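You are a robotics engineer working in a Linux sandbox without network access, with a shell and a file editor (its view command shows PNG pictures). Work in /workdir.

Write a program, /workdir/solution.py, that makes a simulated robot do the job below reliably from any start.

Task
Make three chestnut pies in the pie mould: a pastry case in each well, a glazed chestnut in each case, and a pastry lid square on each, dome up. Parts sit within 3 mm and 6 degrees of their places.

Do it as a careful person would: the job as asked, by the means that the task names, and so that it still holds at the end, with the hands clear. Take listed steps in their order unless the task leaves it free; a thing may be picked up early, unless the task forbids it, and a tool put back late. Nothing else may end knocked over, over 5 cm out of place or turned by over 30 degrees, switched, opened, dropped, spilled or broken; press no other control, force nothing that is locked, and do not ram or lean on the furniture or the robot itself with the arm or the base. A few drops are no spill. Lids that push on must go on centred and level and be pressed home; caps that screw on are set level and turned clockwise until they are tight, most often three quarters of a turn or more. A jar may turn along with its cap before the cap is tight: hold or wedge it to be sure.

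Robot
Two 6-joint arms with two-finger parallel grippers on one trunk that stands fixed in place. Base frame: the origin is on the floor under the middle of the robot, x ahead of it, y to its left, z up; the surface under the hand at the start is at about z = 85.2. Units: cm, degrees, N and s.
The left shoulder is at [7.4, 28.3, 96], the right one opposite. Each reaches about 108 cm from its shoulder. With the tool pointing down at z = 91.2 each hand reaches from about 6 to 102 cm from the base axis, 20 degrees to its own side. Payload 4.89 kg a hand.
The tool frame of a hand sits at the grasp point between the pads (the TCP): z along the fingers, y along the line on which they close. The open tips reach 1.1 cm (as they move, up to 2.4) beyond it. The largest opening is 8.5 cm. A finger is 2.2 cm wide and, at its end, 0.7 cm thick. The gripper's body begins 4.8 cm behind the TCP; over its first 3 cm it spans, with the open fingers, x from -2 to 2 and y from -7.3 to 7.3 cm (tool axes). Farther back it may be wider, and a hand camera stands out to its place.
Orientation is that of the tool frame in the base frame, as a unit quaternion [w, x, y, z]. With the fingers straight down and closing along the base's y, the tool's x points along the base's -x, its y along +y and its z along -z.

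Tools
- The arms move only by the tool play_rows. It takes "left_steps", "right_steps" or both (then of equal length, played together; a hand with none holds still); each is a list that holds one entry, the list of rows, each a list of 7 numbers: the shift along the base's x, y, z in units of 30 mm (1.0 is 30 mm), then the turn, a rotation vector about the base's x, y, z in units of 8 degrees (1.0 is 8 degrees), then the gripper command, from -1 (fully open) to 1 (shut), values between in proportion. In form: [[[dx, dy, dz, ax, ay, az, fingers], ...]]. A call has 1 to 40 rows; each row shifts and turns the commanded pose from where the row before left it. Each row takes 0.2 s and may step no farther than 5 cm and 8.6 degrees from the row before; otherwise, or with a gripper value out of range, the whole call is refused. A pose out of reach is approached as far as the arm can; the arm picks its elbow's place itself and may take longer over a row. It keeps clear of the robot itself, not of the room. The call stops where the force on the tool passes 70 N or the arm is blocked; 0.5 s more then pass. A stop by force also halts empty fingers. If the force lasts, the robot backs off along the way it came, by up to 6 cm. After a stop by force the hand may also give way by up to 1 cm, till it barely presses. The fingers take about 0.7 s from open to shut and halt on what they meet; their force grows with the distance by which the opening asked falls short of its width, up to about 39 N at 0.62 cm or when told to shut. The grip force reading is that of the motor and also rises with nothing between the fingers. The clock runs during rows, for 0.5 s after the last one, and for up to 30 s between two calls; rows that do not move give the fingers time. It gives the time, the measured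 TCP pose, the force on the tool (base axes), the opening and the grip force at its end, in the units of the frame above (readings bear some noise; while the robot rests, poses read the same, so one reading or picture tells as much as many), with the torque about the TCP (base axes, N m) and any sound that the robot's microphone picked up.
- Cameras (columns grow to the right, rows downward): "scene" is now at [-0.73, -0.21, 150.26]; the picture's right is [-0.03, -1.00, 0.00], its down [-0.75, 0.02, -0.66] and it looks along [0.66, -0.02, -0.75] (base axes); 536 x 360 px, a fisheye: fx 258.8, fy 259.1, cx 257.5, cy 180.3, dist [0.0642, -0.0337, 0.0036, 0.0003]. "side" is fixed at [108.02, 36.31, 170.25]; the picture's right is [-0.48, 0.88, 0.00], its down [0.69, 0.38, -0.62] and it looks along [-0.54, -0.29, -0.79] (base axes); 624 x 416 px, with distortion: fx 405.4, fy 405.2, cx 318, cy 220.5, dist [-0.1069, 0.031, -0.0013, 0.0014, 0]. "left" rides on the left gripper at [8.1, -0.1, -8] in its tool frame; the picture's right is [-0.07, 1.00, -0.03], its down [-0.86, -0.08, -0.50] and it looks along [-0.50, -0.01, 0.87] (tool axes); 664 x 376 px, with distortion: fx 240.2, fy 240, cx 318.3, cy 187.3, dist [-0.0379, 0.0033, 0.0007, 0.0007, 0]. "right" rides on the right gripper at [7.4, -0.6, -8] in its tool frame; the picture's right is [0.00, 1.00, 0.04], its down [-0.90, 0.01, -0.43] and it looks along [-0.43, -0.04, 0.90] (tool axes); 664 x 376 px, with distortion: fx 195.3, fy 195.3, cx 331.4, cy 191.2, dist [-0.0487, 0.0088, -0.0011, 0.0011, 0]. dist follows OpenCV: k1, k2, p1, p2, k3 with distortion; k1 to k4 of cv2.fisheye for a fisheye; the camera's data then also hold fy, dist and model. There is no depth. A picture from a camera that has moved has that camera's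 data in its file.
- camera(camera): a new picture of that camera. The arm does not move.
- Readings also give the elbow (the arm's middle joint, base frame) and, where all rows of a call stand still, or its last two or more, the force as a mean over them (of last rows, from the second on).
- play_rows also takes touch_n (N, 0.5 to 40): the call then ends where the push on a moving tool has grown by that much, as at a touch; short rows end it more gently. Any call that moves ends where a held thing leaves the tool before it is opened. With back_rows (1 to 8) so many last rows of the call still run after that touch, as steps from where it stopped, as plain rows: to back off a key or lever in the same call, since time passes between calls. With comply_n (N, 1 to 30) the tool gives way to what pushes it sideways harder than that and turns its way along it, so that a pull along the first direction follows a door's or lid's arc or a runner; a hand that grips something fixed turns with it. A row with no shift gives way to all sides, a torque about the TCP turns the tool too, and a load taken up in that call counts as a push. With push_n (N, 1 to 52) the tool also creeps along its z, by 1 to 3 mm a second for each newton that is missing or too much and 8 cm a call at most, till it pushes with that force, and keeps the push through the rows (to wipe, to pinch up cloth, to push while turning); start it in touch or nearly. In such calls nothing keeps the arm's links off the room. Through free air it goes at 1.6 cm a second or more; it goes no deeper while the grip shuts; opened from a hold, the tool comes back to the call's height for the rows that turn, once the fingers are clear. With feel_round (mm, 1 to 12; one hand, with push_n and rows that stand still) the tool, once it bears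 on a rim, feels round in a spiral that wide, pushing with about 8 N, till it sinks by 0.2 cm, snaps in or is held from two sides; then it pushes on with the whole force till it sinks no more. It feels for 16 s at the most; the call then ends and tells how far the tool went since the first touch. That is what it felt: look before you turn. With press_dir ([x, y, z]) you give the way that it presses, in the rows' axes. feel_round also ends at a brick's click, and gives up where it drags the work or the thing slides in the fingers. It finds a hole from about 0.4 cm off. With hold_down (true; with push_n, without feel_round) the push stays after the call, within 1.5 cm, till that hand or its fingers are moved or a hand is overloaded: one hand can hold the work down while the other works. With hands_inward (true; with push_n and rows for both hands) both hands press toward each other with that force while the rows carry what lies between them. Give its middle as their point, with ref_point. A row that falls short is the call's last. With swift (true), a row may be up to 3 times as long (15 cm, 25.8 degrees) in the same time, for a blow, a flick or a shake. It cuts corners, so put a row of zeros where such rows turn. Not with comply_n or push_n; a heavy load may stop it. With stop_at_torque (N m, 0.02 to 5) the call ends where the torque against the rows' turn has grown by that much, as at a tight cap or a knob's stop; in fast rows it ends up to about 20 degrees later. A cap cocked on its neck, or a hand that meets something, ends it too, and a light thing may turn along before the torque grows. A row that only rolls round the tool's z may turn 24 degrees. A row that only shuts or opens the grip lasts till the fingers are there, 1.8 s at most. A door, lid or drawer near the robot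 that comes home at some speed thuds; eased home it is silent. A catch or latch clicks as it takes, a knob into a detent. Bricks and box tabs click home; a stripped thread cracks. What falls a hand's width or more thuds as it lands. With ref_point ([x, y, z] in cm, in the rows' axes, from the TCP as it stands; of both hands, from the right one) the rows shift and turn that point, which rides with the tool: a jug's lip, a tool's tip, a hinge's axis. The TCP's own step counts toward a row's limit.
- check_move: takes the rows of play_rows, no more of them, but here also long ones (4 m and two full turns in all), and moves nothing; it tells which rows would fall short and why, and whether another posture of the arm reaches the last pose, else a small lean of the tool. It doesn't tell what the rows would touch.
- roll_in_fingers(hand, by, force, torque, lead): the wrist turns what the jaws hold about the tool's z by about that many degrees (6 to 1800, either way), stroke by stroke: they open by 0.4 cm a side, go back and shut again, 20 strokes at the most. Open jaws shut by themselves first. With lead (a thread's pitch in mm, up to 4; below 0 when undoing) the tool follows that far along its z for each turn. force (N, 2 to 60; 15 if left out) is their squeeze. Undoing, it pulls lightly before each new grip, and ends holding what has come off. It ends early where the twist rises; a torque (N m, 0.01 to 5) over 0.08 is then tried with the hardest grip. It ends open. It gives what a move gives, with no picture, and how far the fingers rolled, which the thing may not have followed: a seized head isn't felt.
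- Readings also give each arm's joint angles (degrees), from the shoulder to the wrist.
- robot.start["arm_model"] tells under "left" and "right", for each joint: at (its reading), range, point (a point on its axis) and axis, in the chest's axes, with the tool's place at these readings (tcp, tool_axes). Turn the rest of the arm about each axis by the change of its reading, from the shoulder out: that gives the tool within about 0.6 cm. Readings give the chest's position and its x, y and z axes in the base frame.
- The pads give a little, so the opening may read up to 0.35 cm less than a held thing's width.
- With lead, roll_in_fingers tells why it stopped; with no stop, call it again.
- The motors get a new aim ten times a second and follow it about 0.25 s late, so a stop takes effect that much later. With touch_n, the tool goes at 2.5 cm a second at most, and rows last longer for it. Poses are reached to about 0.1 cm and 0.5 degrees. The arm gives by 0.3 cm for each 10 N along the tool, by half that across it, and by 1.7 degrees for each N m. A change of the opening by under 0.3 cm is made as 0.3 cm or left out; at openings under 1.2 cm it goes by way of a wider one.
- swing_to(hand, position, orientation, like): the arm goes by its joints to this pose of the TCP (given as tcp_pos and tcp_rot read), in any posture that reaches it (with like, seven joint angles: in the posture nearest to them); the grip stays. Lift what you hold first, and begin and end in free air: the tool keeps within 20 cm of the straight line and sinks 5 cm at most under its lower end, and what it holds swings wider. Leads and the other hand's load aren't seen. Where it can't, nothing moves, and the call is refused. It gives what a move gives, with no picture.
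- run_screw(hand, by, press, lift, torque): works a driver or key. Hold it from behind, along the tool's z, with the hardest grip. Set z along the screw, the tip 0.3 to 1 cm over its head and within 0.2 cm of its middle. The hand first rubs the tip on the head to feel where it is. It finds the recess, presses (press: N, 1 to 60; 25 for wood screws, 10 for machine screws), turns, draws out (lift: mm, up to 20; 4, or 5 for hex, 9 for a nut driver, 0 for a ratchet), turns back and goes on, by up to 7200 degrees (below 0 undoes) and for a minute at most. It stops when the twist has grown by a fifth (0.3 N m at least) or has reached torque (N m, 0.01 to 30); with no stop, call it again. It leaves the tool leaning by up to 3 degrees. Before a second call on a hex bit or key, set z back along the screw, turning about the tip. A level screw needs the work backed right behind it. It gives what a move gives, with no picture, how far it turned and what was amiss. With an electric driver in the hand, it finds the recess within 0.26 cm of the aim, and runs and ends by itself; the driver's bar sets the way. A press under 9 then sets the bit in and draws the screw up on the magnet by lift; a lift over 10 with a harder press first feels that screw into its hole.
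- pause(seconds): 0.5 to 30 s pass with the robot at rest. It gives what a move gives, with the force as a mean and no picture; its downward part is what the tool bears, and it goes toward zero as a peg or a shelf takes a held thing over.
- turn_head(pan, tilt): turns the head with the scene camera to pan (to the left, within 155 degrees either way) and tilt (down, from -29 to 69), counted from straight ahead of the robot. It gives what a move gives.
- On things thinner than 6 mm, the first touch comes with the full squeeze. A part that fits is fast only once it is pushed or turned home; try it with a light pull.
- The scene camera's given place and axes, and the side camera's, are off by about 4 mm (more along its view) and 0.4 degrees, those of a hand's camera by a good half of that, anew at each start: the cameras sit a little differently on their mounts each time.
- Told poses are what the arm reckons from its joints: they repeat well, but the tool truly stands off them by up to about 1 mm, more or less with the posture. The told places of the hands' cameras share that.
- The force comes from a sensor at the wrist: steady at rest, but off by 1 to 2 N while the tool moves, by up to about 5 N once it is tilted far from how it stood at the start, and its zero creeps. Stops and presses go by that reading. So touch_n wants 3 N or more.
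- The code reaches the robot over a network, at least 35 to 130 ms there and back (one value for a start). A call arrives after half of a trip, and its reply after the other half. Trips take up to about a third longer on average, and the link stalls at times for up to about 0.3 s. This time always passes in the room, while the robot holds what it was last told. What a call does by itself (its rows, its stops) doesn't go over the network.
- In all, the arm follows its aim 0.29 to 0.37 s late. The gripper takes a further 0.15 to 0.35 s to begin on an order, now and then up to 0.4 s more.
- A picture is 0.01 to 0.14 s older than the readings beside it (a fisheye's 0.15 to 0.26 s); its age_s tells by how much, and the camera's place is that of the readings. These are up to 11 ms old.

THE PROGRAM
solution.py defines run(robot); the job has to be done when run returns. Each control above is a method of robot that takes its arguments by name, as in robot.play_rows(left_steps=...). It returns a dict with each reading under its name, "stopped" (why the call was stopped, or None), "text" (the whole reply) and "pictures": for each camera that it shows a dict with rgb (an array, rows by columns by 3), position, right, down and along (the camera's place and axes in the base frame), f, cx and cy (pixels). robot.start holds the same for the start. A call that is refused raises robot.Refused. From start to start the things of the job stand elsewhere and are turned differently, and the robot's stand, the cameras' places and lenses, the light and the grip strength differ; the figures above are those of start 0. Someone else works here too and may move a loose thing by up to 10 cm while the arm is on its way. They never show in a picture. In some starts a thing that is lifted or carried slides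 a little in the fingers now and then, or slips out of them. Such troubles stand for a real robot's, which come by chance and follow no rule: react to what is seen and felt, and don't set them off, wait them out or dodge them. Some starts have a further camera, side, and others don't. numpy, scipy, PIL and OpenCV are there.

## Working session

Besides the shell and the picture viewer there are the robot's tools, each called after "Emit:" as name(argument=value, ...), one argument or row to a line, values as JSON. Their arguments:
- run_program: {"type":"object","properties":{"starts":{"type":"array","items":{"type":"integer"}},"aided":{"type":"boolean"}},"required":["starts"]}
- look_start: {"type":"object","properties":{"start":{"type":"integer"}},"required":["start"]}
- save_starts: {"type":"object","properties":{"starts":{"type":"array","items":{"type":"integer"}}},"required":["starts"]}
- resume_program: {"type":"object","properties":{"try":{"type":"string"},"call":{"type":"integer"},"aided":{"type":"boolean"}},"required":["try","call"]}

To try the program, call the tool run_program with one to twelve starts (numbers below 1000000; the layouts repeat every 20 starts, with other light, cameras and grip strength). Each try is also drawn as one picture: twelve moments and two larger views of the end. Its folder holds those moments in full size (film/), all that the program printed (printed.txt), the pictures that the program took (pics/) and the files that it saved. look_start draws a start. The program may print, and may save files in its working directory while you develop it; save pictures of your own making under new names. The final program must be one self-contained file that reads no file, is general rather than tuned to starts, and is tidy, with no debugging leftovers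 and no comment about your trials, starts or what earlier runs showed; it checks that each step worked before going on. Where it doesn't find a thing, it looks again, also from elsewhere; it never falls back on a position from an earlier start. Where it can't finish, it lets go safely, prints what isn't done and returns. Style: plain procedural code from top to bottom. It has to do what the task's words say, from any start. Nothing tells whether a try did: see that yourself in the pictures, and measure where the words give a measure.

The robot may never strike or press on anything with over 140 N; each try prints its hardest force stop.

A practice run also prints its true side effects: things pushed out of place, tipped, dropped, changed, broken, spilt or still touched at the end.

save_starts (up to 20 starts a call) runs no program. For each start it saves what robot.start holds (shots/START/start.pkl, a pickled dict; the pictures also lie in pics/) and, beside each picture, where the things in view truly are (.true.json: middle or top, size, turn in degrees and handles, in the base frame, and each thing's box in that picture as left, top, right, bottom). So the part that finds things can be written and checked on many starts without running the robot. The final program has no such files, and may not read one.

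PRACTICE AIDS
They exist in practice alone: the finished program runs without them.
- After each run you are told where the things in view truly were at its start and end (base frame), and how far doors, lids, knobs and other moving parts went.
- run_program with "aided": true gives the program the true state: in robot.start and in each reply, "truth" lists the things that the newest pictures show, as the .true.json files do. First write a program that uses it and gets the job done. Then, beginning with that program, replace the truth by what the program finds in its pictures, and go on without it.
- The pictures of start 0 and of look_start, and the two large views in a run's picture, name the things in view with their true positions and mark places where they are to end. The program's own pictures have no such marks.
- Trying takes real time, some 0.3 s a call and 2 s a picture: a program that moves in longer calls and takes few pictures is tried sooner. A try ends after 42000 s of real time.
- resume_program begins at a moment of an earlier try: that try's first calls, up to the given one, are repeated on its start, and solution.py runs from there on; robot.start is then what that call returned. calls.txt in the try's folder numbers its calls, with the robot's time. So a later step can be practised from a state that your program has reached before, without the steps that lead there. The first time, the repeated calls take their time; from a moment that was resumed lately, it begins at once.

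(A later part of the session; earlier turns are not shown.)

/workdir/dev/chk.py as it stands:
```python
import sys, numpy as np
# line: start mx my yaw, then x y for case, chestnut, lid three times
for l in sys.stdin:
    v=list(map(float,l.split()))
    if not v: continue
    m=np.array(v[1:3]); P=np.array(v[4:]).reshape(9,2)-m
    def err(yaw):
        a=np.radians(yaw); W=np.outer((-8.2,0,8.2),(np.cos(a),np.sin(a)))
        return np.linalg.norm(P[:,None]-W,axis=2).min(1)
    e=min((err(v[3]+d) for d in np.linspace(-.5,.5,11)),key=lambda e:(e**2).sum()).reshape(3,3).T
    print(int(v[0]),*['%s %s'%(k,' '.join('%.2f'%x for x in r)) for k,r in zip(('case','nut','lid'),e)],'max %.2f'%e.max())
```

```bash
cd /workdir && sed -n 820,1200p solution.py
```

```text
    return True


def in_hand(job, kind, way, shot):
    """The tool in the held part's frame, as the shot shows it; as it was planned if the shot is unclear."""
    squeeze = 1 if kind == 'chestnut' else (reading(job, 'finger_gap') + .1) / PARTS[kind].width
    shape = moved(np.diag([1, squeeze, 1, 1]) @ spin(-way.yaw), SHAPES[kind])
    slack = (.4, .1, .25, 0, 0, 4) if kind == 'chestnut' else (.4, .1, .25, 2, 6, 2)
    guess = tool(job) @ inv(way.hold)
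    fits = [fit([shot], shape, guess @ frame((x, 0, z)), slack, NARROW) for x in (0, -.5, .5) for z in (0, -.4)]
    found = max(fits, key=lambda f: quality(f) - .3 * norm((f.pose - guess)[:3, 3]))
    hide(shot, placed(found.pose, 1.05 * shape[0][0]))
    return inv(found.pose) @ tool(job) if found.outer > .3 and found.inner > .5 else way.hold


def place(job, kind, way):
    """Carry the held part over its well, see how it hangs and set it in; False if it didn't get there."""
    part = PARTS[kind]
    for _ in range(3):
        move(job, above(job, raised(job.aim, 1), part.carry + way.hold[2, 3]), pace=1.5)
        cost, _, yaw = best_put(job, job.hand, kind, way.hold, [way.well])
        if cost >= OUT_OF_REACH or not holding(job):
            break
        move(job, raised(seat(job, way.well, kind), part.carry - part.seat) @ spin(yaw) @ way.hold, pace=3)
        if not holding(job):
            break
        shot = snap(job)
        hold = in_hand(job, kind, way, shot)
        if not track_mould(job, shot):
            follow_mould(job)
            continue
        if kind == 'chestnut':
            hold = frame(placed(spin(-way.yaw), LEAD) + (hold - way.hold)[:3, 3] * (1, 0, 0)) @ way.hold
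        hand = raised(seat(job, way.well, kind), part.hover) @ spin(yaw) @ hold
        gap = reading(job, 'finger_gap')
        hand = job.left_at = raised(hand, max(0, counter(job) + part.floor - fingertips(hand, gap)[:, 2].min()))
        if move(job, raised(hand, .9), pace=.4, feel=True) > .35 or move(job, hand, pace=.12, feel=True) > .35:
            continue
        let_go(job, kind)
        return True
    put_back(job, kind)
    job.slipped = kind
    return False


# ---------------------------------------------------------------- checking and correcting

def colour_at(shot, points):
    return np.median(sample(shot.rgb, project(shot, points)), (0, 1))


def bring_out_red(shot, case):
    """Count colours from that of this case, and redness in a way that keeps its shaded inside dark."""
    shot.rgb /= colour_at(shot, placed(case, [squares((2.5, .7, CASE_HEIGHT))]))
    shot.maps[RED][:] = shot.rgb @ (5, -5, 0)


def inspect(job, kind, well):
    """Measure from above how the part lies in its well; None unless it lies flat at its seat's height."""
    yaws = sorted((wrap(yaw_of(job.mould) + yaw) for yaw in QUARTERS),
                  key=lambda yaw: abs(yaw - yaw_of(job.aim @ DOWN)) - 2 * abs(wrap(yaw - yaw_of(job.mould), 180)))
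    for _ in range(2):
        shot = look(job, raised(seat(job, well), 3), 15, yaws)
        if track_mould(job, shot, but=well):
            break
        follow_mould(job)
    flat, shape = (1, 1, 0, 0, 0, 40), SHAPES.get('seated ' + kind, SHAPES[kind])
    if kind == 'chestnut':
        case = fit([shot], SHAPES['seated case'], job.mould @ job.wells[well]['case'], flat, NARROW)
        if sure(case):
            job.wells[well]['case'] = inv(job.mould) @ case.pose
        bring_out_red(shot, job.mould @ job.wells[well]['case'])
    found = best_fit(shot, kind, shape, seat(job, well, kind), flat)
    if kind == 'chestnut':
        red, green, _ = colour_at(shot, placed(found.pose, skin(SLICES[2:-2], range(45, 136, 15))))
        return found.pose if red / green + found.outer / 5 > 1.25 else None
    free = fit([shot], shape, found.pose, (1, 1, .5, 8, 8, 20))
    # A pastry that is a little out of shape seems to lie too low, and tilted as well.
    rise = (free.pose - found.pose)[2, 3]
    lies_flat = -.9 < rise < .35 and tilt_of(free.pose) + 8 * min(rise, 0) < 6.5
    return found.pose if sure(free) and lies_flat and (kind == 'case' or free.inner > .7) else None


def adjust(job, kind, well, pose):
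    """Take hold of a pastry that lies a little off and ease it to its place."""
    part, target = PARTS[kind], seat(job, well, kind)
    pose = frame(pose[:3, 3]) @ spin(yaw_of(target) + wrap(yaw_of(pose) - yaw_of(target), 90))
    hand = easiest(job, [pose @ spin(yaw) for yaw in QUARTERS], part.grip + .12, part.shut)
    travel(job, raised(hand, 2.4), part.wide)
    close_on(job, kind, hand)
    goal = target @ inv(pose) @ hand
    move(job, raised(goal, .3), pace=.2, feel=True)
    move(job, raised(goal, part.hover), pace=.12, feel=True)
    let_go(job, kind)


def nudge(job, well, chestnut, side, push):
    """Push the chestnut's crown in from one side with the back of a finger, the other being outside the case."""
    axes = frame((job.mould @ job.wells[well]['case'])[:3, 3]) @ spin(yaw_of(job.mould) + side)
    end = np.clip(placed(inv(axes) @ chestnut, CROWN)[0] + CROWN_RADIUS - push, .3, 1.4)
    gap, depth = max(1.4, 2.3 - end), CASE_HEIGHT - .95
    begin = easiest(job, [axes @ frame((2.1 + gap / 2, 0, 0)) @ spin(yaw) for yaw in (90, 270)], depth, gap)
    travel(job, raised(begin, 1.3), gap)
    move(job, begin, pace=.12, feel=True)
    move(job, frame((end - 1.4) * axes[:3, 0]) @ begin, pace=.12, feel=True)
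    move(job, raised(begin, 1.5), pace=.5)


def check(job, kind, well, leeway=0):
    """See how the part sits, correct it until it is at its place, and enter it as done."""
    pose, further = inspect(job, kind, well), dict.fromkeys(QUARTERS, 0)
    for count in range(9):
        if pose is None or misfit(job, kind, well, pose) < min(FAIR, PARTS[kind].good + leeway + .012 * count):
            break
        if kind == 'chestnut':
            side = round(np.degrees(np.arctan2(*(inv(seat(job, well, kind)) @ pose)[1::-1, 3])) / 90) * 90 % 360
            nudge(job, well, pose, side, offset(job, well, pose, side) + further[side])
            pose = inspect(job, kind, well)
            further[side] += 0 if pose is None else .7 * offset(job, well, pose, side)
        else:
            adjust(job, kind, well, pose)
            pose = inspect(job, kind, well)
    if pose is not None:
        job.wells[well][kind] = inv(job.mould) @ pose
    return pose is not None


def offset(job, well, chestnut, side):
    return (inv(seat(job, well, 'chestnut') @ spin(side)) @ chestnut)[0, 3]


# ---------------------------------------------------------------- setting fallen parts upright

def strays(job, kind, around, near):
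    """The patches of the part's colour near a pose that no part that lies as it should accounts for."""
    shot, found = look(job, around, 32, slant=.33), []
    known = in_mould(job) + [body_of(name, pose) for name, pose in near + loose_parts(job, kind, shot, around)]
    view = hide_surroundings(shot, SHAPES[kind][0][1], known)
    while len(found) < 3 and (middle := spot_stray([view], kind, on_counter(job, around), 13)) is not None:
        found.append(middle)
        view = without(view, [body_of(kind, raised(middle, -1))])
    return found


def survey(job, kind, around, known):
    """Measure from three sides how a part lies, whichever way up; None if there is no such part."""
    part, shots = PARTS[kind], [look(job, around, 17, roll=roll, slant=.7) for roll in (0, -100, 100)]
    beside = spot_stray([without(shot, known) for shot in shots], kind, on_counter(job, around), .7 * part.width)
    if beside is None:
        return None
    # What shows beside the known things may be only the edge of a part that lies on them.
    whole = spot_stray(shots, kind, on_counter(job, beside), .5 * part.width)
    centre = frame((0, 0, body_of(kind)[:, 2].max() / 2))
    shape, slack = moved(inv(centre), SHAPES[kind]), (1, 1, 1, 25, 25, 25)
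    guesses = [middle @ spin(side) @ frame((-doubt, 0, 0), (0, tilt, 0)) @ spin(yaw)
               for middle, doubt in ((beside, 0), (whole, 1)) if middle is not None
               for side, tilt, yaw in product(range(0, 360, 60), range(0, 180, 32), part.yaws[::2])]
    rough = sorted((fit(shots, shape, guess, slack, WIDE[:5]) for guess in guesses), key=quality)
    found = max((fit(shots, shape, f.pose, slack, NARROW) for f in rough[-24:]), key=quality)
    pose, clear = found.pose @ inv(centre), max(found.outer, found.inner) > .68 and quality(found) > 1.15
    return pose if clear and body_of(kind, pose)[:, 2].min() > counter(job) - .6 else None


def plan_lift(job, kind, pose, others):
    """The grip on a fallen part that lets the wrist turn it farthest toward upright.

    angle is the fingers' lean against the part, bite how far they reach past its waist.
    """
    part, outlines, options = PARTS[kind], obstacles(job, others), []
    ground = max(counter(job), body_of(kind, pose)[:, 2].min())
    yaws = range(0, 360, 30) if kind == 'chestnut' else QUARTERS
    for yaw, angle, bite in product(yaws, range(-180, 180, 5), (.7, .45, .2, 0, -.3, -.6)):
        take = pose @ spin(yaw) @ frame((0, 0, part.waist), (0, angle, 0)) @ raised(DOWN, tip(part.shut) - bite)
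        firm = bite >= .2 - .9 * abs(np.sin(np.radians(angle))) * (kind != 'chestnut')
        if not firm or tilt_of(take @ DOWN) > 46 or take[2, 0] < -.38:
            continue
        lean = np.clip(angle, -20, 60)
        cost = effort(job.hand, take) + .1 * abs(angle - lean) + .03 * (tilt_of(take @ DOWN) + abs(lean)) - 2 * bite
        cost += 10 * abs(take[2, 1]) + 25 * crowding(take, part.wide, outlines) + 15 * failures_of(job, take)
        cost += 60 * max(0, ground + .05 - fingertips(take, part.shut)[:, 2].min())
        options.append(Record(cost=cost, take=take, yaw=yaw, lean=lean, tilt=lean - angle, bite=bite,
                              hold=frame([*-pose[:2, 3], -ground]) @ take))
    return min(options, key=lambda option: option.cost)


def rolling(kind, lift, place):
    """Tool poses that set the part down and roll it over its edge, turning it between the pads."""
    part, hands = PARTS[kind], []
    tilts = np.linspace(lift.tilt, np.clip(lift.tilt, -25, 25), 1 + int(abs(lift.tilt) / 15))
    body = body_of(kind, spin(-lift.yaw)) - (0, 0, part.waist)
    heights = np.array([-placed(frame(turn=(0, tilt, 0)), body)[:, 2].min() for tilt in tilts])
    run = np.cumsum(heights * np.radians(np.diff(tilts, prepend=tilts[0])))
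    press = np.linspace(.2, .5, len(tilts)) * (abs(lift.tilt) > 60)
    for x, z in zip(run - .6 * run[-1], heights - press):
        hand = place @ frame((x, 0, z), (0, lift.lean, 0)) @ raised(DOWN, tip(part.shut) - lift.bite)
        hands.append(raised(hand, max(0, place[2, 3] + .15 - fingertips(hand, part.shut)[:, 2].min())))
    return hands


def plan_landing(job, kind, lift, others):
    """Tool poses that lay the lifted part down on a place from which a pastry was taken.

    A chestnut rolls over only one way; one that faces the other way is just turned round for now.
    """
    bodies, options = np.vstack([*others, body_of('mould', job.mould)]), []
    turn_round = kind == 'chestnut' and lift.tilt > 60
    for place, yaw in product(job.cleared, range(0, 360, 15)):
        if turn_round:
            hands, last = [place @ spin(yaw) @ lift.hold], place @ spin(yaw + 180) @ lift.hold
        else:
            hands = rolling(kind, lift, place @ spin(yaw))
            last = raised(hands[-1], 4)
        room = min(norm((bodies - at[:3, 3])[:, :2], axis=1).min() for at in (place, hands[0] @ frame((0, 0, -6))))
        cost = effort(job.hand, hands[0]) + effort(job.hand, last) + max(0, 8 - room) + apart(place, lift.take) / 30
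        if cost + lift.cost < OUT_OF_REACH:
            options.append(Record(cost=cost, hands=hands))
    if not options:
        raise RuntimeError(f'a fallen {kind} is out of reach')
    return min(options, key=lambda option: option.cost).hands


def set_upright(job, kind, pose, others):
    lift = plan_lift(job, kind, pose, others)
    hands = plan_landing(job, kind, lift, others)
    travel(job, above(job, lift.take @ frame((0, 0, -5))), PARTS[kind].wide)
    close_on(job, kind, lift.take)
    job.taken_at = lift.take
    move(job, above(job, lift.take, 11), pace=1)
    move(job, above(job, hands[0], 10.5), pace=2.5)
    if holding(job):
        job.taken_at = job.left_at = hands[0]
        move(job, raised(hands[0], 1), pace=.5, feel=True)
        for hand in hands:
            move(job, hand, pace=.3, feel=True)
        let_go(job, kind)
    job.taken_at = None


def rescue(job, kind, suspect, others):
    """Set the part at this place upright; False if there is none, or only a chestnut that lies well."""
    pose = survey(job, kind, suspect, others + in_mould(job))
    # An upright chestnut fits as well squarely upside down, but it can't come to rest so.
    if pose is None or (kind == 'chestnut' and not 15 < tilt_of(pose) < 168):
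        return False
    job.left_at = pose
    set_upright(job, kind, pose, others)
    return True


# ---------------------------------------------------------------- the job

def spot_at(job, kind, pose, likeness):
    """A place to look for a part, at the height at which one would lie there."""
    height = min(PARTS[kind].seat + .8, 3.3) if over_mould(job, pose) else .5
    return Record(pose=raised(on_counter(job, pose), height), likeness=likeness)


def best_hand(job, kind, spot):
    """The cost of fetching a part from this spot, and the hand for it."""
    return min((plan(job, hand, kind, spot.pose, open_wells(job, kind)).cost
                + 5 * (hand != job.hand) + 5 * (hand not in job.counters), hand) for hand in SIDE)


def sightings(job, kind):
    """Lists of places at which a loose part may lie: one for each overview, and the mould itself."""
    for count, shot in enumerate(overviews(job)):
        found = spot_parts(shot, kind, frame((58, 10, counter(job) + .5)), 58, (2, 2, 0, 0, 0, 40))
        spots = [spot_at(job, kind, f.pose, f.inner if kind == 'case' else f.outer - .2)
                 for f in found if f.outer > .33 and not over_mould(job, f.pose)]
        yield [spot for spot in spots if (spot.likeness > .2 or count > 0)
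               and best_hand(job, kind, spot)[0] < OUT_OF_REACH]
        if count == 0:
            yield [spot_at(job, kind, seat(job, well), 1) for well in range(3)]


def go_to_spot(job, kind, spots):
    """Take the likeliest of the spots off the list and get the hand ready that suits it best."""
    best = max(spot.likeness for spot in spots)
    _, hand, index = min((*best_hand(job, kind, spot), index)
                         for index, spot in enumerate(spots) if spot.likeness > best - .15)
    use(job, hand)
    if hand not in job.counters:
        calibrate(job)
    job.mould[2, 3] = counter(job)
    return spots.pop(index)


def bring(job, kind, spots):
    """Take a close look at one of the spots; set a fallen part there upright, or bring one to a well."""
    spot, wells = go_to_spot(job, kind, spots), open_wells(job, kind)
    shot = look(job, spot.pose, 21)
    near, ways = loose_parts(job, kind, shot, spot.pose), []
    for name, pose in near:
        if name == kind:
            under = [well for well in wells if apart(pose, seat(job, well)) < 2]
            ways.append(plan(job, job.hand, kind, pose, under or wells, neighbours(near, pose)))
    way = min(ways, key=lambda way: way.cost + .3 * apart(way.pose, spot.pose) - 100 * over_mould(job, way.pose),
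              default=None)
    spots[:] = [other for other in spots if all(apart(other.pose, seen.pose) > 2.5 for seen in ways)]
    spots += [spot_at(job, kind, seen.pose, 1) for seen in ways if seen is not way]
    if way is None or job.slipped == kind:
        # From above, a chestnut looks much the same whichever way up it lies.
        suspects = [way.pose] if way and kind == 'chestnut' else strays(job, kind, spot.pose, near)
        if any(rescue(job, kind, suspect, neighbours(near, suspect)) for suspect in suspects):
            return
    if way:
        deliver(job, kind, way, shot)


def deliver(job, kind, way, shot):
    """Get the part to its place. One that goes missing on the way may have fallen into any well."""
    job.left_at = way.pose
    if kind == job.slipped == 'lid' and not over_mould(job, way.pose):
        check(job, 'chestnut', way.well, LEEWAY)
    done = apart(way.pose, seat(job, way.well)) < .9 and check(job, kind, way.well)
    if not done and way.cost < OUT_OF_REACH and pick(job, kind, way, shot):
        wells = [way.well] if place(job, kind, way) else open_wells(job, kind)
        done = any(check(job, kind, well) for well in wells)
        job.slipped = job.slipped if done else kind
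    if done:
        job.left_at = None


def next_step(job, kind, spots, search):
    """Find what is needed and work on one spot; True if there is nowhere left to look."""
    if not job.mould_seen:
        find_mould(job)
    if job.mould_seen and not spots:
        spots += next(filter(None, search), [])
    if not job.mould_seen or not spots:
        return True
    bring(job, kind, spots)
    return False


def fill(job, kind, spots):
    """Give each well that is ready for it a part of this kind, looking at these spots first."""
    search, steps = sightings(job, kind), 0
    while open_wells(job, kind) and steps < 30:
        wanted, job.left_at = len(open_wells(job, kind)), None
        if attempt(job, next_step, kind, spots, search):
            return
        if job.taken_at is not None:
            job.slipped = kind
            attempt(job, put_back, kind)
        if job.left_at is not None:
            spots.append(spot_at(job, kind, job.left_at, 1 + (job.slipped == kind)))
        steps += 1
        if len(open_wells(job, kind)) < wanted:
            search, steps = sightings(job, kind), 0


def review(job, kind):
    """Check the parts of this kind once more; gives the spots of those that no longer sit right."""
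    spots = []
    for well, content in enumerate(job.wells):
        if content.pop(kind, None) is not None and not attempt(job, check, kind, well, LEEWAY):
            spots.append(spot_at(job, kind, seat(job, well), 2))
            job.slipped = kind
    return spots


def run(robot):
    job = Record(robot=robot, readings=dict(robot.start), hand=None, parked=True, gap=OPEN, aim=None,
                 taken_at=None, left_at=None, slipped=None, failed_grips=[], cleared=[],
                 mounts={hand: np.eye(4) for hand in SIDE}, counters={},
                 mould=frame((60, 10, COUNTER_GUESS)), mould_seen=False, wells=[{}, {}, {}])
    job.mould_search = overviews(job)
    use(job, 'right')
    attempt(job, use, 'left')
    for kind in PARTS:
        fill(job, kind, [])
        fill(job, kind, review(job, kind))
    attempt(job, park)
    for well, content in enumerate(job.wells):
        for kind in PARTS:
            if kind not in content:
                print(f'not done: no {kind} at its place in well {well + 1}')
            elif misfit(job, kind, well, job.mould @ content[kind]) > TOLERANCE:
                print(f'not done: the {kind} in well {well + 1} is off its place')
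```

```bash
cd /workdir && ls runs | tail -15; d=$(ls -d runs/054* | head -1); echo $d; ls $d | head -30; ls runs/054*/* | head -60
```

```text
051_start606
052_start606
053_start703
053_start707
053_start713
054_start801
054_start804
054_start806
054_start808
054_start810
054_start812
054_start814
054_start817
054_start818
054_start819
runs/054_start801
calls.txt
film
film.png
pics
printed.txt
solution.py
runs/054_start801/calls.txt
runs/054_start801/film.png
runs/054_start801/printed.txt
runs/054_start801/solution.py
runs/054_start804/calls.txt
runs/054_start804/film.png
runs/054_start804/printed.txt
runs/054_start804/solution.py
runs/054_start806/calls.txt
runs/054_start806/film.png
runs/054_start806/printed.txt
runs/054_start806/solution.py
runs/054_start808/calls.txt
runs/054_start808/film.png
runs/054_start808/printed.txt
runs/054_start808/solution.py
runs/054_start810/calls.txt
runs/054_start810/film.png
runs/054_start810/printed.txt
runs/054_start810/solution.py
runs/054_start812/calls.txt
runs/054_start812/film.png
runs/054_start812/printed.txt
runs/054_start812/solution.py
runs/054_start814/calls.txt
runs/054_start814/film.png
runs/054_start814/printed.txt
runs/054_start814/solution.py
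runs/054_start817/calls.txt
runs/054_start817/film.png
runs/054_start817/printed.txt
runs/054_start817/solution.py
runs/054_start818/calls.txt
runs/054_start818/film.png
runs/054_start818/printed.txt
runs/054_start818/solution.py
runs/054_start819/calls.txt
runs/054_start819/film.png
runs/054_start819/printed.txt
runs/054_start819/solution.py

runs/054_start801/film:
00_0s.png
01_27s.png
02_56s.png
03_96s.png
04_137s.png
05_186s.png
06_231s.png
07_324s.png
08_447s.png
09_569s.png
10_636s.png
11_713s.png

runs/054_start801/pics:
000_left.json
000_left.png
000_right.json
000_right.png
```

Emit:
run_program(
  starts=[900,902,903,905,907,909,911,913,915,916],
)

```text
start 900: the program ran to its end; ended at 498 s after 310 calls; force stops 0; side effects: none; picture: runs/055_start900/film.png
truly, at the start (base frame, cm): pie mould middle [61.5, -2.7, 86.3], turned 35.0 degrees; pastry case middle [79.7, 35.4, 86.7], turned -47.0 degrees; glazed chestnut middle [52.4, 9.7, 86.8], turned 168.0 degrees; pastry lid middle [77.1, 16.1, 86.7], turned 85.0 degrees; pastry case middle [61.2, 16.4, 86.7], turned 159.0 degrees; glazed chestnut middle [51.1, 16.3, 86.8], turned 10.0 degrees; pastry lid middle [39.0, -8.6, 86.7], turned 106.0 degrees; pastry case middle [35.5, -0.9, 87.3], turned 52.0 degrees; glazed chestnut middle [46.2, 13.3, 86.8], turned -117.0 degrees; pastry lid middle [41.4, -18.1, 86.7], turned 159.0 degrees; shallow chestnut dish middle [49.4, 12.3, 86.0], turned 28.0 degrees; blue board middle [71.1, 22.1, 85.5], turned 50.0 degrees; green board middle [40.1, -8.9, 85.5], turned 21.0 degrees
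truly, at the end (base frame, cm): pie mould middle [61.5, -2.7, 86.3], turned 35.0 degrees; pastry case middle [61.5, -2.7, 87.1], turned -145.0 degrees; glazed chestnut middle [61.5, -2.7, 87.1], turned -159.0 degrees; pastry lid middle [54.8, -7.4, 89.4], turned 34.0 degrees; pastry case middle [54.8, -7.3, 87.1], turned 125.0 degrees; glazed chestnut middle [54.7, -7.1, 87.1], turned 25.0 degrees; pastry lid middle [61.5, -2.7, 89.4], turned 124.0 degrees; pastry case middle [68.3, 1.9, 87.1], turned 34.0 degrees; glazed chestnut middle [68.2, 1.9, 87.1], turned -148.0 degrees; pastry lid middle [68.3, 1.9, 89.4], turned 124.0 degrees
truly, parts that move: scale power button slides from 0 (shut) to 2 (open) mm: -0 at the start, -0 to -0 on the way, -0 at the end; scale tare button slides from 0 (shut) to 2 (open) mm: -0 at the start, -0 to -0 on the way, -0 at the end

start 902: the program ran to its end; ended at 553 s after 321 calls; force stops 0; side effects: none; picture: runs/055_start902/film.png
truly, at the start (base frame, cm): pie mould middle [59.7, -1.5, 85.7], turned -113.0 degrees; pastry case middle [57.3, 31.5, 86.7], turned 43.0 degrees; glazed chestnut middle [50.0, 11.3, 86.2], turned 84.0 degrees; pastry lid middle [73.4, 21.5, 86.1], turned 73.0 degrees; pastry case middle [68.2, 30.4, 86.7], turned 71.0 degrees; glazed chestnut middle [46.4, 16.2, 86.2], turned 154.0 degrees; pastry lid middle [44.5, -12.2, 86.1], turned 173.0 degrees; pastry case middle [36.4, -9.5, 86.7], turned 30.0 degrees; glazed chestnut middle [45.6, 11.0, 86.2], turned 178.0 degrees; pastry lid middle [51.8, -20.4, 86.1], turned -89.0 degrees; green board middle [43.6, -12.9, 84.9], turned 51.0 degrees; blue board middle [67.6, 29.2, 84.9], turned 53.0 degrees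; shallow chestnut dish middle [47.6, 14.9, 85.5], turned 69.0 degrees; small pan support middle [86.6, -3.3, 87.3], turned 51.0 degrees
truly, at the end (base frame, cm): pie mould middle [59.7, -1.5, 85.7], turned -113.0 degrees; pastry case middle [59.8, -1.5, 86.5], turned -22.0 degrees; glazed chestnut middle [59.7, -1.6, 86.5], turned 66.0 degrees; pastry lid middle [56.6, -9.1, 88.8], turned 68.0 degrees; pastry case middle [56.6, -9.0, 86.5], turned 68.0 degrees; glazed chestnut middle [56.6, -9.1, 86.5], turned 67.0 degrees; pastry lid middle [62.8, 6.0, 88.8], turned 157.0 degrees; pastry case middle [62.9, 6.0, 86.5], turned 68.0 degrees; glazed chestnut middle [62.8, 5.9, 86.5], turned -120.0 degrees; pastry lid middle [59.8, -1.5, 88.8], turned -23.0 degrees
truly, parts that move: scale power button slides from 0 (shut) to 2 (open) mm: -0 at the start, -0 to -0 on the way, -0 at the end; scale tare button slides from 0 (shut) to 2 (open) mm: -0 at the start, -0 to -0 on the way, -0 at the end

start 903: the program ran to its end; ended at 484 s after 301 calls; force stops 0; side effects: none; picture: runs/055_start903/film.png
truly, at the start (base frame, cm): pie mould middle [69.1, -5.7, 87.1], turned 43.0 degrees; pastry case middle [69.6, 27.9, 88.0], turned 55.0 degrees; glazed chestnut middle [55.7, -2.2, 87.5], turned -118.0 degrees; pastry lid middle [46.7, -14.2, 87.5], turned 118.0 degrees; pastry case middle [53.3, -21.2, 88.0], turned -102.0 degrees; glazed chestnut middle [53.2, 2.7, 87.5], turned 172.0 degrees; pastry lid middle [64.7, 22.1, 87.5], turned 145.0 degrees; pastry case middle [82.8, 15.2, 88.0], turned 118.0 degrees; glazed chestnut middle [50.8, -1.3, 87.5], turned 43.0 degrees; pastry lid middle [40.9, -5.6, 87.5], turned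 -42.0 degrees; shallow chestnut dish middle [53.8, -1.3, 86.8], turned 49.0 degrees; green board middle [45.6, -15.0, 86.3], turned 38.0 degrees; blue board middle [75.0, 19.8, 86.3], turned 55.0 degrees; large pan support middle [92.5, -35.2, 88.6], turned 77.0 degrees
truly, at the end (base frame, cm): pie mould middle [69.1, -5.7, 87.1], turned 43.0 degrees; pastry case middle [63.1, -11.2, 87.8], turned 43.0 degrees; glazed chestnut middle [69.1, -5.7, 87.8], turned -136.0 degrees; pastry lid middle [75.1, -0.1, 90.2], turned 132.0 degrees; pastry case middle [69.1, -5.7, 87.8], turned -137.0 degrees; glazed chestnut middle [63.1, -11.1, 87.8], turned -141.0 degrees; pastry lid middle [63.1, -11.2, 90.2], turned 133.0 degrees; pastry case middle [75.2, -0.1, 87.8], turned 42.0 degrees; glazed chestnut middle [75.1, -0.1, 87.8], turned 44.0 degrees; pastry lid middle [69.1, -5.7, 90.2], turned -47.0 degrees
truly, parts that move: scale power button slides from 0 (shut) to 2 (open) mm: -0 at the start, -0 to -0 on the way, -0 at the end; scale tare button slides from 0 (shut) to 2 (open) mm: -0 at the start, -0 to -0 on the way, -0 at the end

start 905: the program ran to its end; ended at 537 s after 320 calls; force stops 0; side effects: none; picture: runs/055_start905/film.png
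truly, at the start (base frame, cm): pie mould middle [59.0, -3.2, 85.5], turned 78.0 degrees; pastry case middle [44.4, 9.7, 85.8], turned 55.0 degrees; glazed chestnut middle [41.3, -2.8, 85.9], turned 132.0 degrees; pastry lid middle [42.4, -20.6, 85.9], turned -40.0 degrees; pastry case middle [47.3, 21.6, 86.4], turned 54.0 degrees; glazed chestnut middle [39.2, 1.9, 85.9], turned 68.0 degrees; pastry lid middle [50.8, -22.5, 85.9], turned -39.0 degrees; pastry case middle [58.6, -23.4, 86.4], turned 168.0 degrees; glazed chestnut middle [37.3, -4.9, 85.9], turned 47.0 degrees; pastry lid middle [56.2, 21.0, 85.9], turned -107.0 degrees; green board middle [50.8, -22.5, 84.7], turned 81.0 degrees; blue board middle [46.3, 21.6, 84.7], turned 87.0 degrees; kitchen scale middle [61.4, 40.4, 85.5], turned 118.0 degrees; scale power button middle [67.5, 37.9, 86.1], slid to -0.0 (shut 0.0, open 0.2); shallow chestnut dish middle [38.9, -2.5, 85.2], turned 70.0 degrees; scale tare button middle [62.3, 46.0, 86.1], slid to -0.0 (shut 0.0, open 0.2)
truly, at the end (base frame, cm): pie mould middle [59.0, -3.2, 85.5], turned 78.0 degrees; pastry case middle [57.4, -11.2, 86.2], turned 78.0 degrees; glazed chestnut middle [57.3, -11.2, 86.2], turned 90.0 degrees; pastry lid middle [59.1, -3.3, 88.6], turned -12.0 degrees; pastry case middle [59.0, -3.2, 86.2], turned 78.0 degrees; glazed chestnut middle [60.6, 4.8, 86.2], turned 77.0 degrees; pastry lid middle [60.7, 4.8, 88.6], turned -12.0 degrees; pastry case middle [60.7, 4.8, 86.2], turned 168.0 degrees; glazed chestnut middle [58.9, -3.2, 86.2], turned 75.0 degrees; pastry lid middle [57.4, -11.2, 88.6], turned -101.0 degrees; egg wash bowl middle [60.6, 69.8, 86.7], turned 59.0 degrees; scale tare button middle [62.3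, 46.0, 86.1], slid to -0.0 (shut 0.0, open 0.2); kitchen scale middle [61.4, 40.4, 85.5], turned 118.0 degrees; scale power button middle [67.5, 37.9, 86.1], slid to -0.0 (shut 0.0, open 0.2)
truly, parts that move: scale power button slides from 0 (shut) to 2 (open) mm: -0 at the start, -0 to -0 on the way, -0 at the end; scale tare button slides from 0 (shut) to 2 (open) mm: -0 at the start, -0 to -0 on the way, -0 at the end

start 907: the program ran to its end; ended at 664 s after 374 calls; force stops 0; side effects: none; picture: runs/055_start907/film.png
truly, at the start (base frame, cm): pie mould middle [62.6, -5.8, 86.2], turned 94.0 degrees; pastry case middle [38.3, 17.0, 87.2], turned -75.0 degrees; glazed chestnut middle [52.1, -11.5, 86.7], turned 35.0 degrees; pastry lid middle [47.0, -25.4, 86.6], turned 169.0 degrees; pastry case middle [52.1, 28.1, 86.6], turned 79.0 degrees; glazed chestnut middle [45.9, -12.4, 86.7], turned -109.0 degrees; pastry lid middle [56.2, -27.2, 86.6], turned 177.0 degrees; pastry case middle [64.3, -27.5, 87.2], turned -108.0 degrees; glazed chestnut middle [48.6, -16.5, 86.7], turned 55.0 degrees; pastry lid middle [60.9, 16.4, 86.6], turned 176.0 degrees; blue board middle [50.3, 15.5, 85.4], turned 95.0 degrees; green board middle [56.8, -27.4, 85.4], turned 89.0 degrees; shallow chestnut dish middle [48.1, -13.5, 85.9], turned 108.0 degrees; kitchen scale middle [67.5, 43.7, 86.2], turned 136.0 degrees; scale power button middle [74.1, 43.2, 86.9], slid to -0.0 (shut 0.0, open 0.2)
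truly, at the end (base frame, cm): pie mould middle [62.6, -5.8, 86.2], turned 94.0 degrees; pastry case middle [62.6, -5.8, 87.0], turned -86.0 degrees; glazed chestnut middle [63.0, -14.0, 87.0], turned 91.0 degrees; pastry lid middle [62.5, -5.8, 89.3], turned -176.0 degrees; pastry case middle [63.1, -13.9, 87.0], turned 94.0 degrees; glazed chestnut middle [62.5, -5.8, 87.0], turned -89.0 degrees; pastry lid middle [62.1, 2.4, 89.3], turned -176.0 degrees; pastry case middle [62.1, 2.5, 87.0], turned -86.0 degrees; glazed chestnut middle [62.0, 2.4, 87.0], turned 101.0 degrees; pastry lid middle [63.2, -13.9, 89.3], turned -176.0 degrees; egg wash bowl middle [63.8, 68.8, 87.4], turned 41.0 degrees; scale tare button middle [66.6, 49.3, 86.9], slid to -0.0 (shut 0.0, open 0.2); kitchen scale middle [67.5, 43.7, 86.2], turned 136.0 degrees
truly, parts that move: scale power button slides from 0 (shut) to 2 (open) mm: -0 at the start, -0 to -0 on the way, -0 at the end; scale tare button slides from 0 (shut) to 2 (open) mm: -0 at the start, -0 to -0 on the way, -0 at the end
trouble: a lid slipped out of the fingers

start 909: the program ran to its end; ended at 535 s after 328 calls; force stops 0; side effects: none; picture: runs/055_start909/film.png
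truly, at the start (base frame, cm): pie mould middle [66.4, -11.5, 85.2], turned 46.0 degrees; pastry case middle [64.3, 13.9, 85.6], turned -99.0 degrees; glazed chestnut middle [56.4, 2.4, 85.7], turned -126.0 degrees; pastry lid middle [51.9, -23.4, 85.6], turned 117.0 degrees; pastry case middle [82.9, 14.7, 86.2], turned -94.0 degrees; glazed chestnut middle [54.1, 7.5, 85.7], turned 118.0 degrees; pastry lid middle [46.5, -15.7, 85.6], turned 115.0 degrees; pastry case middle [75.4, 17.8, 86.2], turned -105.0 degrees; glazed chestnut middle [51.9, 1.6, 85.7], turned 179.0 degrees; pastry lid middle [88.1, 8.8, 85.6], turned -62.0 degrees; blue board middle [46.3, -17.6, 84.4], turned 35.0 degrees; shallow chestnut dish middle [53.5, 3.2, 84.9], turned 51.0 degrees
truly, at the end (base frame, cm): pie mould middle [66.4, -11.5, 85.2], turned 46.0 degrees; pastry case middle [60.7, -17.4, 86.0], turned -135.0 degrees; glazed chestnut middle [60.7, -17.5, 86.0], turned -137.0 degrees; pastry lid middle [72.1, -5.6, 88.3], turned 136.0 degrees; pastry case middle [72.2, -5.7, 86.0], turned -134.0 degrees; glazed chestnut middle [72.2, -5.7, 86.0], turned 45.0 degrees; pastry lid middle [66.5, -11.5, 88.3], turned 135.0 degrees; pastry case middle [66.5, -11.5, 86.0], turned -135.0 degrees; glazed chestnut middle [66.4, -11.5, 86.0], turned -139.0 degrees; pastry lid middle [60.7, -17.3, 88.3], turned -134.0 degrees
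truly, parts that move: scale power button slides from 0 (shut) to 2 (open) mm: -0 at the start, -0 to -0 on the way, -0 at the end; scale tare button slides from 0 (shut) to 2 (open) mm: -0 at the start, -0 to -0 on the way, -0 at the end
trouble: a lid slipped out of the fingers

start 911: the program ran to its end; ended at 570 s after 330 calls; force stops 0; side effects: none; picture: runs/055_start911/film.png
truly, at the start (base frame, cm): pie mould middle [60.7, 4.6, 85.2], turned -96.0 degrees; pastry case middle [61.9, -18.4, 86.1], turned 99.0 degrees; glazed chestnut middle [42.3, 4.3, 85.6], turned 124.0 degrees; pastry lid middle [43.0, -17.9, 85.6], turned -104.0 degrees; pastry case middle [42.5, 16.3, 85.5], turned -180.0 degrees; glazed chestnut middle [37.3, 5.9, 85.6], turned -42.0 degrees; pastry lid middle [53.8, -18.6, 85.6], turned 112.0 degrees; pastry case middle [62.6, 26.4, 86.1], turned -25.0 degrees; glazed chestnut middle [37.4, -0.5, 85.6], turned 165.0 degrees; pastry lid middle [46.1, 31.1, 85.6], turned 112.0 degrees; blue board middle [53.2, 29.1, 84.4], turned 82.0 degrees; green board middle [51.8, -16.4, 84.4], turned 90.0 degrees; shallow chestnut dish middle [39.7, 3.5, 84.9], turned 72.0 degrees; kitchen scale middle [59.7, 47.6, 85.2], turned 120.0 degrees; scale power button middle [65.8, 45.3, 85.8], slid to -0.0 (shut 0.0, open 0.2); scale tare button middle [60.3, 53.3, 85.8], slid to -0.0 (shut 0.0, open 0.2)
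truly, at the end (base frame, cm): pie mould middle [60.7, 4.6, 85.2], turned -96.0 degrees; pastry case middle [61.5, 12.8, 85.9], turned 174.0 degrees; glazed chestnut middle [61.5, 12.8, 85.9], turned 84.0 degrees; pastry lid middle [60.7, 4.6, 88.3], turned -96.0 degrees; pastry case middle [59.8, -3.6, 85.9], turned 174.0 degrees; glazed chestnut middle [59.8, -3.6, 85.9], turned -96.0 degrees; pastry lid middle [61.5, 12.8, 88.3], turned 174.0 degrees; pastry case middle [60.7, 4.6, 85.9], turned -6.0 degrees; glazed chestnut middle [60.7, 4.6, 85.9], turned -98.0 degrees; pastry lid middle [59.8, -3.6, 88.3], turned 84.0 degrees; scale tare button middle [60.3, 53.3, 85.8], slid to -0.0 (shut 0.0, open 0.2); kitchen scale middle [59.7, 47.6, 85.2], turned 120.0 degrees; egg wash bowl middle [63.3, 72.6, 86.4], turned 79.0 degrees; blue board middle [53.2, 29.1, 84.4], turned 82.0 degrees
truly, parts that move: scale power button slides from 0 (shut) to 2 (open) mm: -0 at the start, -0 to -0 on the way, -0 at the end; scale tare button slides from 0 (shut) to 2 (open) mm: -0 at the start, -0 to -0 on the way, -0 at the end

start 913: the program ran to its end; ended at 577 s after 342 calls; force stops 0; side effects: none; picture: runs/055_start913/film.png
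truly, at the start (base frame, cm): pie mould middle [65.4, -7.5, 86.6], turned -142.0 degrees; pastry case middle [36.0, -12.7, 87.6], turned 42.0 degrees; glazed chestnut middle [59.0, 5.2, 87.1], turned -149.0 degrees; pastry lid middle [82.8, 7.6, 87.0], turned 46.0 degrees; pastry case middle [82.4, 25.6, 87.0], turned 111.0 degrees; glazed chestnut middle [59.4, 11.7, 87.1], turned 140.0 degrees; pastry lid middle [42.9, -17.3, 87.0], turned 134.0 degrees; pastry case middle [74.7, 10.3, 87.6], turned 130.0 degrees; glazed chestnut middle [56.0, 8.1, 87.1], turned -126.0 degrees; pastry lid middle [48.9, -23.7, 87.0], turned 170.0 degrees; green board middle [41.8, -19.2, 85.8], turned 45.0 degrees; shallow chestnut dish middle [58.7, 7.7, 86.3], turned 46.0 degrees; blue board middle [75.5, 12.7, 85.8], turned 48.0 degrees
truly, at the end (base frame, cm): pie mould middle [65.4, -7.5, 86.6], turned -142.0 degrees; pastry case middle [71.8, -2.5, 87.4], turned 38.0 degrees; glazed chestnut middle [71.8, -2.5, 87.4], turned -136.0 degrees; pastry lid middle [65.8, -6.6, 90.5], turned 41.0 degrees; pastry case middle [58.9, -12.6, 87.4], turned 39.0 degrees; glazed chestnut middle [65.3, -7.4, 87.4], turned 35.0 degrees; pastry lid middle [70.2, -3.6, 89.7], turned 132.0 degrees; pastry case middle [65.3, -7.6, 87.4], turned 128.0 degrees; glazed chestnut middle [58.9, -12.5, 87.4], turned -140.0 degrees; pastry lid middle [62.3, -10.1, 89.7], turned 131.0 degrees
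truly, parts that move: scale power button slides from 0 (shut) to 2 (open) mm: -0 at the start, -0 to -0 on the way, -0 at the end; scale tare button slides from 0 (shut) to 2 (open) mm: -0 at the start, -0 to -0 on the way, -0 at the end
trouble: a lid slipped out of the fingers
trouble: the mould is not where it was
trouble: the mould is not where it was
not done: no lid at its place in well 1
not done: no lid at its place in well 2
not done: no lid at its place in well 3

start 915: the program ran to its end; ended at 548 s after 320 calls; force stops 0; side effects: none; picture: runs/055_start915/film.png
truly, at the start (base frame, cm): pie mould middle [65.6, -13.9, 86.9], turned 46.0 degrees; pastry case middle [55.4, 15.7, 87.2], turned -119.0 degrees; glazed chestnut middle [50.4, -1.6, 87.3], turned 97.0 degrees; pastry lid middle [79.5, 0.1, 87.3], turned 137.0 degrees; pastry case middle [79.1, 26.5, 87.2], turned -121.0 degrees; glazed chestnut middle [47.7, 3.1, 87.3], turned 155.0 degrees; pastry lid middle [46.7, -25.3, 87.3], turned -81.0 degrees; pastry case middle [38.7, -21.6, 87.8], turned 33.0 degrees; glazed chestnut middle [46.1, -2.7, 87.3], turned 104.0 degrees; pastry lid middle [52.7, -31.5, 87.3], turned -112.0 degrees; green board middle [46.3, -26.8, 86.1], turned 47.0 degrees; shallow chestnut dish middle [48.5, 1.1, 86.6], turned 67.0 degrees; blue board middle [74.4, 6.0, 86.1], turned 57.0 degrees
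truly, at the end (base frame, cm): pie mould middle [65.6, -13.9, 86.9], turned 46.0 degrees; pastry case middle [59.9, -19.8, 87.6], turned -134.0 degrees; glazed chestnut middle [59.9, -19.8, 87.6], turned 51.0 degrees; pastry lid middle [59.9, -19.8, 90.0], turned 136.0 degrees; pastry case middle [65.7, -13.9, 87.6], turned -134.0 degrees; glazed chestnut middle [71.4, -8.0, 87.6], turned -147.0 degrees; pastry lid middle [71.4, -8.1, 90.0], turned -45.0 degrees; pastry case middle [71.4, -8.1, 87.6], turned 46.0 degrees; glazed chestnut middle [65.5, -13.9, 87.6], turned 49.0 degrees; pastry lid middle [65.7, -13.9, 90.0], turned -134.0 degrees; green board middle [46.3, -26.8, 86.1], turned 47.0 degrees
truly, parts that move: scale tare button slides from 0 (shut) to 2 (open) mm: -0 at the start, -0 to -0 on the way, -0 at the end; scale power button slides from 0 (shut) to 2 (open) mm: -0 at the start, -0 to -0 on the way, -0 at the end

start 916: the program ran to its end; ended at 694 s after 421 calls; force stops 0; side effects: none; picture: runs/055_start916/film.png
truly, at the start (base frame, cm): pie mould middle [66.9, -1.1, 87.0], turned -123.0 degrees; pastry case middle [74.6, 41.3, 87.3], turned 164.0 degrees; glazed chestnut middle [53.5, 9.3, 87.4], turned -128.0 degrees; pastry lid middle [40.0, -3.4, 87.4], turned -140.0 degrees; pastry case middle [65.5, 34.4, 87.9], turned -116.0 degrees; glazed chestnut middle [46.4, 15.2, 87.4], turned -35.0 degrees; pastry lid middle [44.3, -12.0, 87.4], turned 114.0 degrees; pastry case middle [51.6, -20.4, 87.9], turned 54.0 degrees; glazed chestnut middle [48.7, 8.9, 87.4], turned 150.0 degrees; pastry lid middle [70.5, 22.5, 87.4], turned 24.0 degrees; green board middle [45.2, -11.5, 86.2], turned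 41.0 degrees; shallow chestnut dish middle [49.3, 11.5, 86.7], turned 78.0 degrees; blue board middle [68.0, 29.8, 86.2], turned 32.0 degrees
truly, at the end (base frame, cm): pie mould middle [66.9, -1.1, 87.0], turned -123.0 degrees; pastry case middle [62.6, -7.9, 87.7], turned 147.0 degrees; glazed chestnut middle [62.8, -8.3, 87.7], turned -123.0 degrees; pastry lid middle [71.4, 5.8, 90.1], turned -123.0 degrees; pastry case middle [67.0, -1.1, 87.7], turned -123.0 degrees; glazed chestnut middle [66.9, -1.1, 87.7], turned -132.0 degrees; pastry lid middle [67.0, -1.1, 90.1], turned 147.0 degrees; pastry case middle [71.4, 5.8, 87.7], turned 58.0 degrees; glazed chestnut middle [71.5, 5.8, 87.7], turned 59.0 degrees; pastry lid middle [62.6, -8.0, 90.1], turned -33.0 degrees
truly, parts that move: scale tare button slides from 0 (shut) to 2 (open) mm: -0 at the start, -0 to -0 on the way, -0 at the end; scale power button slides from 0 (shut) to 2 (open) mm: -0 at the start, -0 to -0 on the way, -0 at the end
trouble: a case slipped out of the fingers
trouble: a case slipped out of the fingers
```

```bash
cd /workdir && python3 dev/chk.py <<E
900 61.5 -2.7 35 61.5 -2.7 61.5 -2.7 54.8 -7.4 54.8 -7.3 54.7 -7.1 61.5 -2.7 68.3 1.9 68.2 1.9 68.3 1.9
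902 59.7 -1.5 -113 59.8 -1.5 59.7 -1.6 56.6 -9.1 56.6 -9.0 56.6 -9.1 62.8 6.0 62.9 6.0 62.8 5.9 59.8 -1.5
903 69.1 -5.7 43 63.1 -11.2 69.1 -5.7 75.1 -0.1 69.1 -5.7 63.1 -11.1 63.1 -11.2 75.2 -0.1 75.1 -0.1 69.1 -5.7
905 59.0 -3.2 78 57.4 -11.2 57.3 -11.2 59.1 -3.3 59.0 -3.2 60.6 4.8 60.7 4.8 60.7 4.8 58.9 -3.2 57.4 -11.2
907 62.6 -5.8 94 62.6 -5.8 63.0 -14.0 62.5 -5.8 63.1 -13.9 62.5 -5.8 62.1 2.4 62.1 2.5 62.0 2.4 63.2 -13.9
909 66.4 -11.5 46 60.7 -17.4 60.7 -17.5 72.1 -5.6 72.2 -5.7 72.2 -5.7 66.5 -11.5 66.5 -11.5 66.4 -11.5 60.7 -17.3
911 60.7 4.6 -96 61.5 12.8 61.5 12.8 60.7 4.6 59.8 -3.6 59.8 -3.6 61.5 12.8 60.7 4.6 60.7 4.6 59.8 -3.6
913 65.4 -7.5 -142 71.8 -2.5 71.8 -2.5 65.8 -6.6 58.9 -12.6 65.3 -7.4 70.2 -3.6 65.3 -7.6 58.9 -12.5 62.3 -10.1
915 65.6 -13.9 46 59.9 -19.8 59.9 -19.8 59.9 -19.8 65.7 -13.9 71.4 -8.0 71.4 -8.1 71.4 -8.1 65.5 -13.9 65.7 -13.9
916 66.9 -1.1 -123 62.6 -7.9 62.8 -8.3 71.4 5.8 67.0 -1.1 66.9 -1.1 67.0 -1.1 71.4 5.8 71.5 5.8 62.6 -8.0
E
cat runs/055_start913/printed.txt; tail -n 110 runs/055_start913/calls.txt | cut -c1-220
```

```text
900 case 0.00 0.07 0.06 nut 0.00 0.25 0.07 lid 0.08 0.00 0.06 max 0.25
902 case 0.10 0.08 0.10 nut 0.10 0.05 0.18 lid 0.05 0.08 0.10 max 0.18
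903 case 0.06 0.00 0.08 nut 0.00 0.15 0.06 lid 0.06 0.06 0.00 max 0.15
905 case 0.07 0.00 0.05 nut 0.05 0.07 0.10 lid 0.14 0.05 0.07 max 0.14
907 case 0.00 0.09 0.12 nut 0.12 0.10 0.09 lid 0.10 0.02 0.12 max 0.12
909 case 0.04 0.10 0.10 nut 0.13 0.10 0.00 lid 0.04 0.10 0.07 max 0.13
911 case 0.06 0.07 0.00 nut 0.06 0.07 0.00 lid 0.00 0.06 0.07 max 0.07
913 case 0.08 0.06 0.14 nut 0.08 0.14 0.08 lid 0.98 2.02 4.05 max 4.05
915 case 0.06 0.10 0.09 nut 0.06 0.08 0.10 lid 0.06 0.09 0.10 max 0.10
916 case 0.16 0.10 0.10 nut 0.42 0.00 0.19 lid 0.10 0.10 0.11 max 0.42
trouble: a lid slipped out of the fingers
trouble: the mould is not where it was
trouble: the mould is not where it was
not done: no lid at its place in well 1
not done: no lid at its place in well 2
not done: no lid at its place in well 3
233 397.0 s camera
234 398.6 s play_rows
235 398.6 s camera
236 400.2 s play_rows
237 406.9 s play_rows
238 406.9 s camera
239 414.7 s play_rows
240 414.7 s camera
241 416.2 s play_rows
242 417.3 s play_rows
243 417.3 s camera
244 418.7 s play_rows
245 419.6 s play_rows
246 421.3 s play_rows
247 424.2 s play_rows
248 425.5 s play_rows
249 426.3 s play_rows
250 428.2 s play_rows
251 432.3 s play_rows
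252 432.4 s camera
253 434.0 s play_rows
254 437.0 s play_rows
255 438.3 s play_rows
256 439.2 s play_rows
257 440.7 s play_rows
258 442.4 s play_rows
259 442.4 s camera
260 446.0 s play_rows
261 446.0 s camera
262 448.5 s play_rows
263 449.6 s play_rows
264 449.6 s camera
265 451.0 s play_rows
266 451.9 s play_rows
267 453.6 s play_rows
268 456.5 s play_rows
269 457.9 s play_rows
270 458.8 s play_rows
271 460.7 s play_rows
272 463.8 s play_rows
273 463.8 s camera
274 465.8 s play_rows
275 468.9 s play_rows
276 470.2 s play_rows
277 471.1 s play_rows
278 472.6 s play_rows
279 473.4 s play_rows
280 475.1 s play_rows
281 475.2 s camera
282 478.0 s play_rows
283 478.1 s camera
284 480.3 s play_rows
285 481.3 s play_rows
286 481.4 s camera
287 482.8 s play_rows
288 483.7 s play_rows
289 485.4 s play_rows
290 488.3 s play_rows
291 489.6 s play_rows
292 490.4 s play_rows
293 492.3 s play_rows
294 495.2 s play_rows
295 496.7 s play_rows
296 497.6 s play_rows
297 498.5 s play_rows
298 500.0 s play_rows
299 500.9 s play_rows
300 501.7 s play_rows
301 502.6 s play_rows
302 504.1 s play_rows
303 505.0 s play_rows
304 505.8 s play_rows
305 507.6 s play_rows
306 507.6 s camera
307 509.6 s play_rows
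308 509.6 s camera
309 511.4 s play_rows
310 511.4 s camera
311 514.6 s play_rows
312 514.7 s camera
313 520.0 s play_rows
314 520.1 s camera
315 525.4 s play_rows
316 525.5 s camera
317 528.9 s play_rows
318 528.9 s camera
319 532.8 s play_rows
320 532.9 s camera
321 536.4 s play_rows
322 536.5 s camera
323 537.6 s play_rows
324 542.1 s play_rows
325 545.4 s play_rows
326 545.4 s camera
327 549.1 s play_rows
328 549.1 s camera
329 552.8 s play_rows
330 552.9 s camera
331 556.4 s play_rows
332 556.5 s camera
333 558.2 s play_rows
334 558.3 s camera
335 561.4 s play_rows
336 561.5 s camera
337 566.8 s play_rows
338 566.9 s camera
339 569.6 s play_rows
340 569.7 s camera
341 571.3 s play_rows
342 577.0 s play_rows
```

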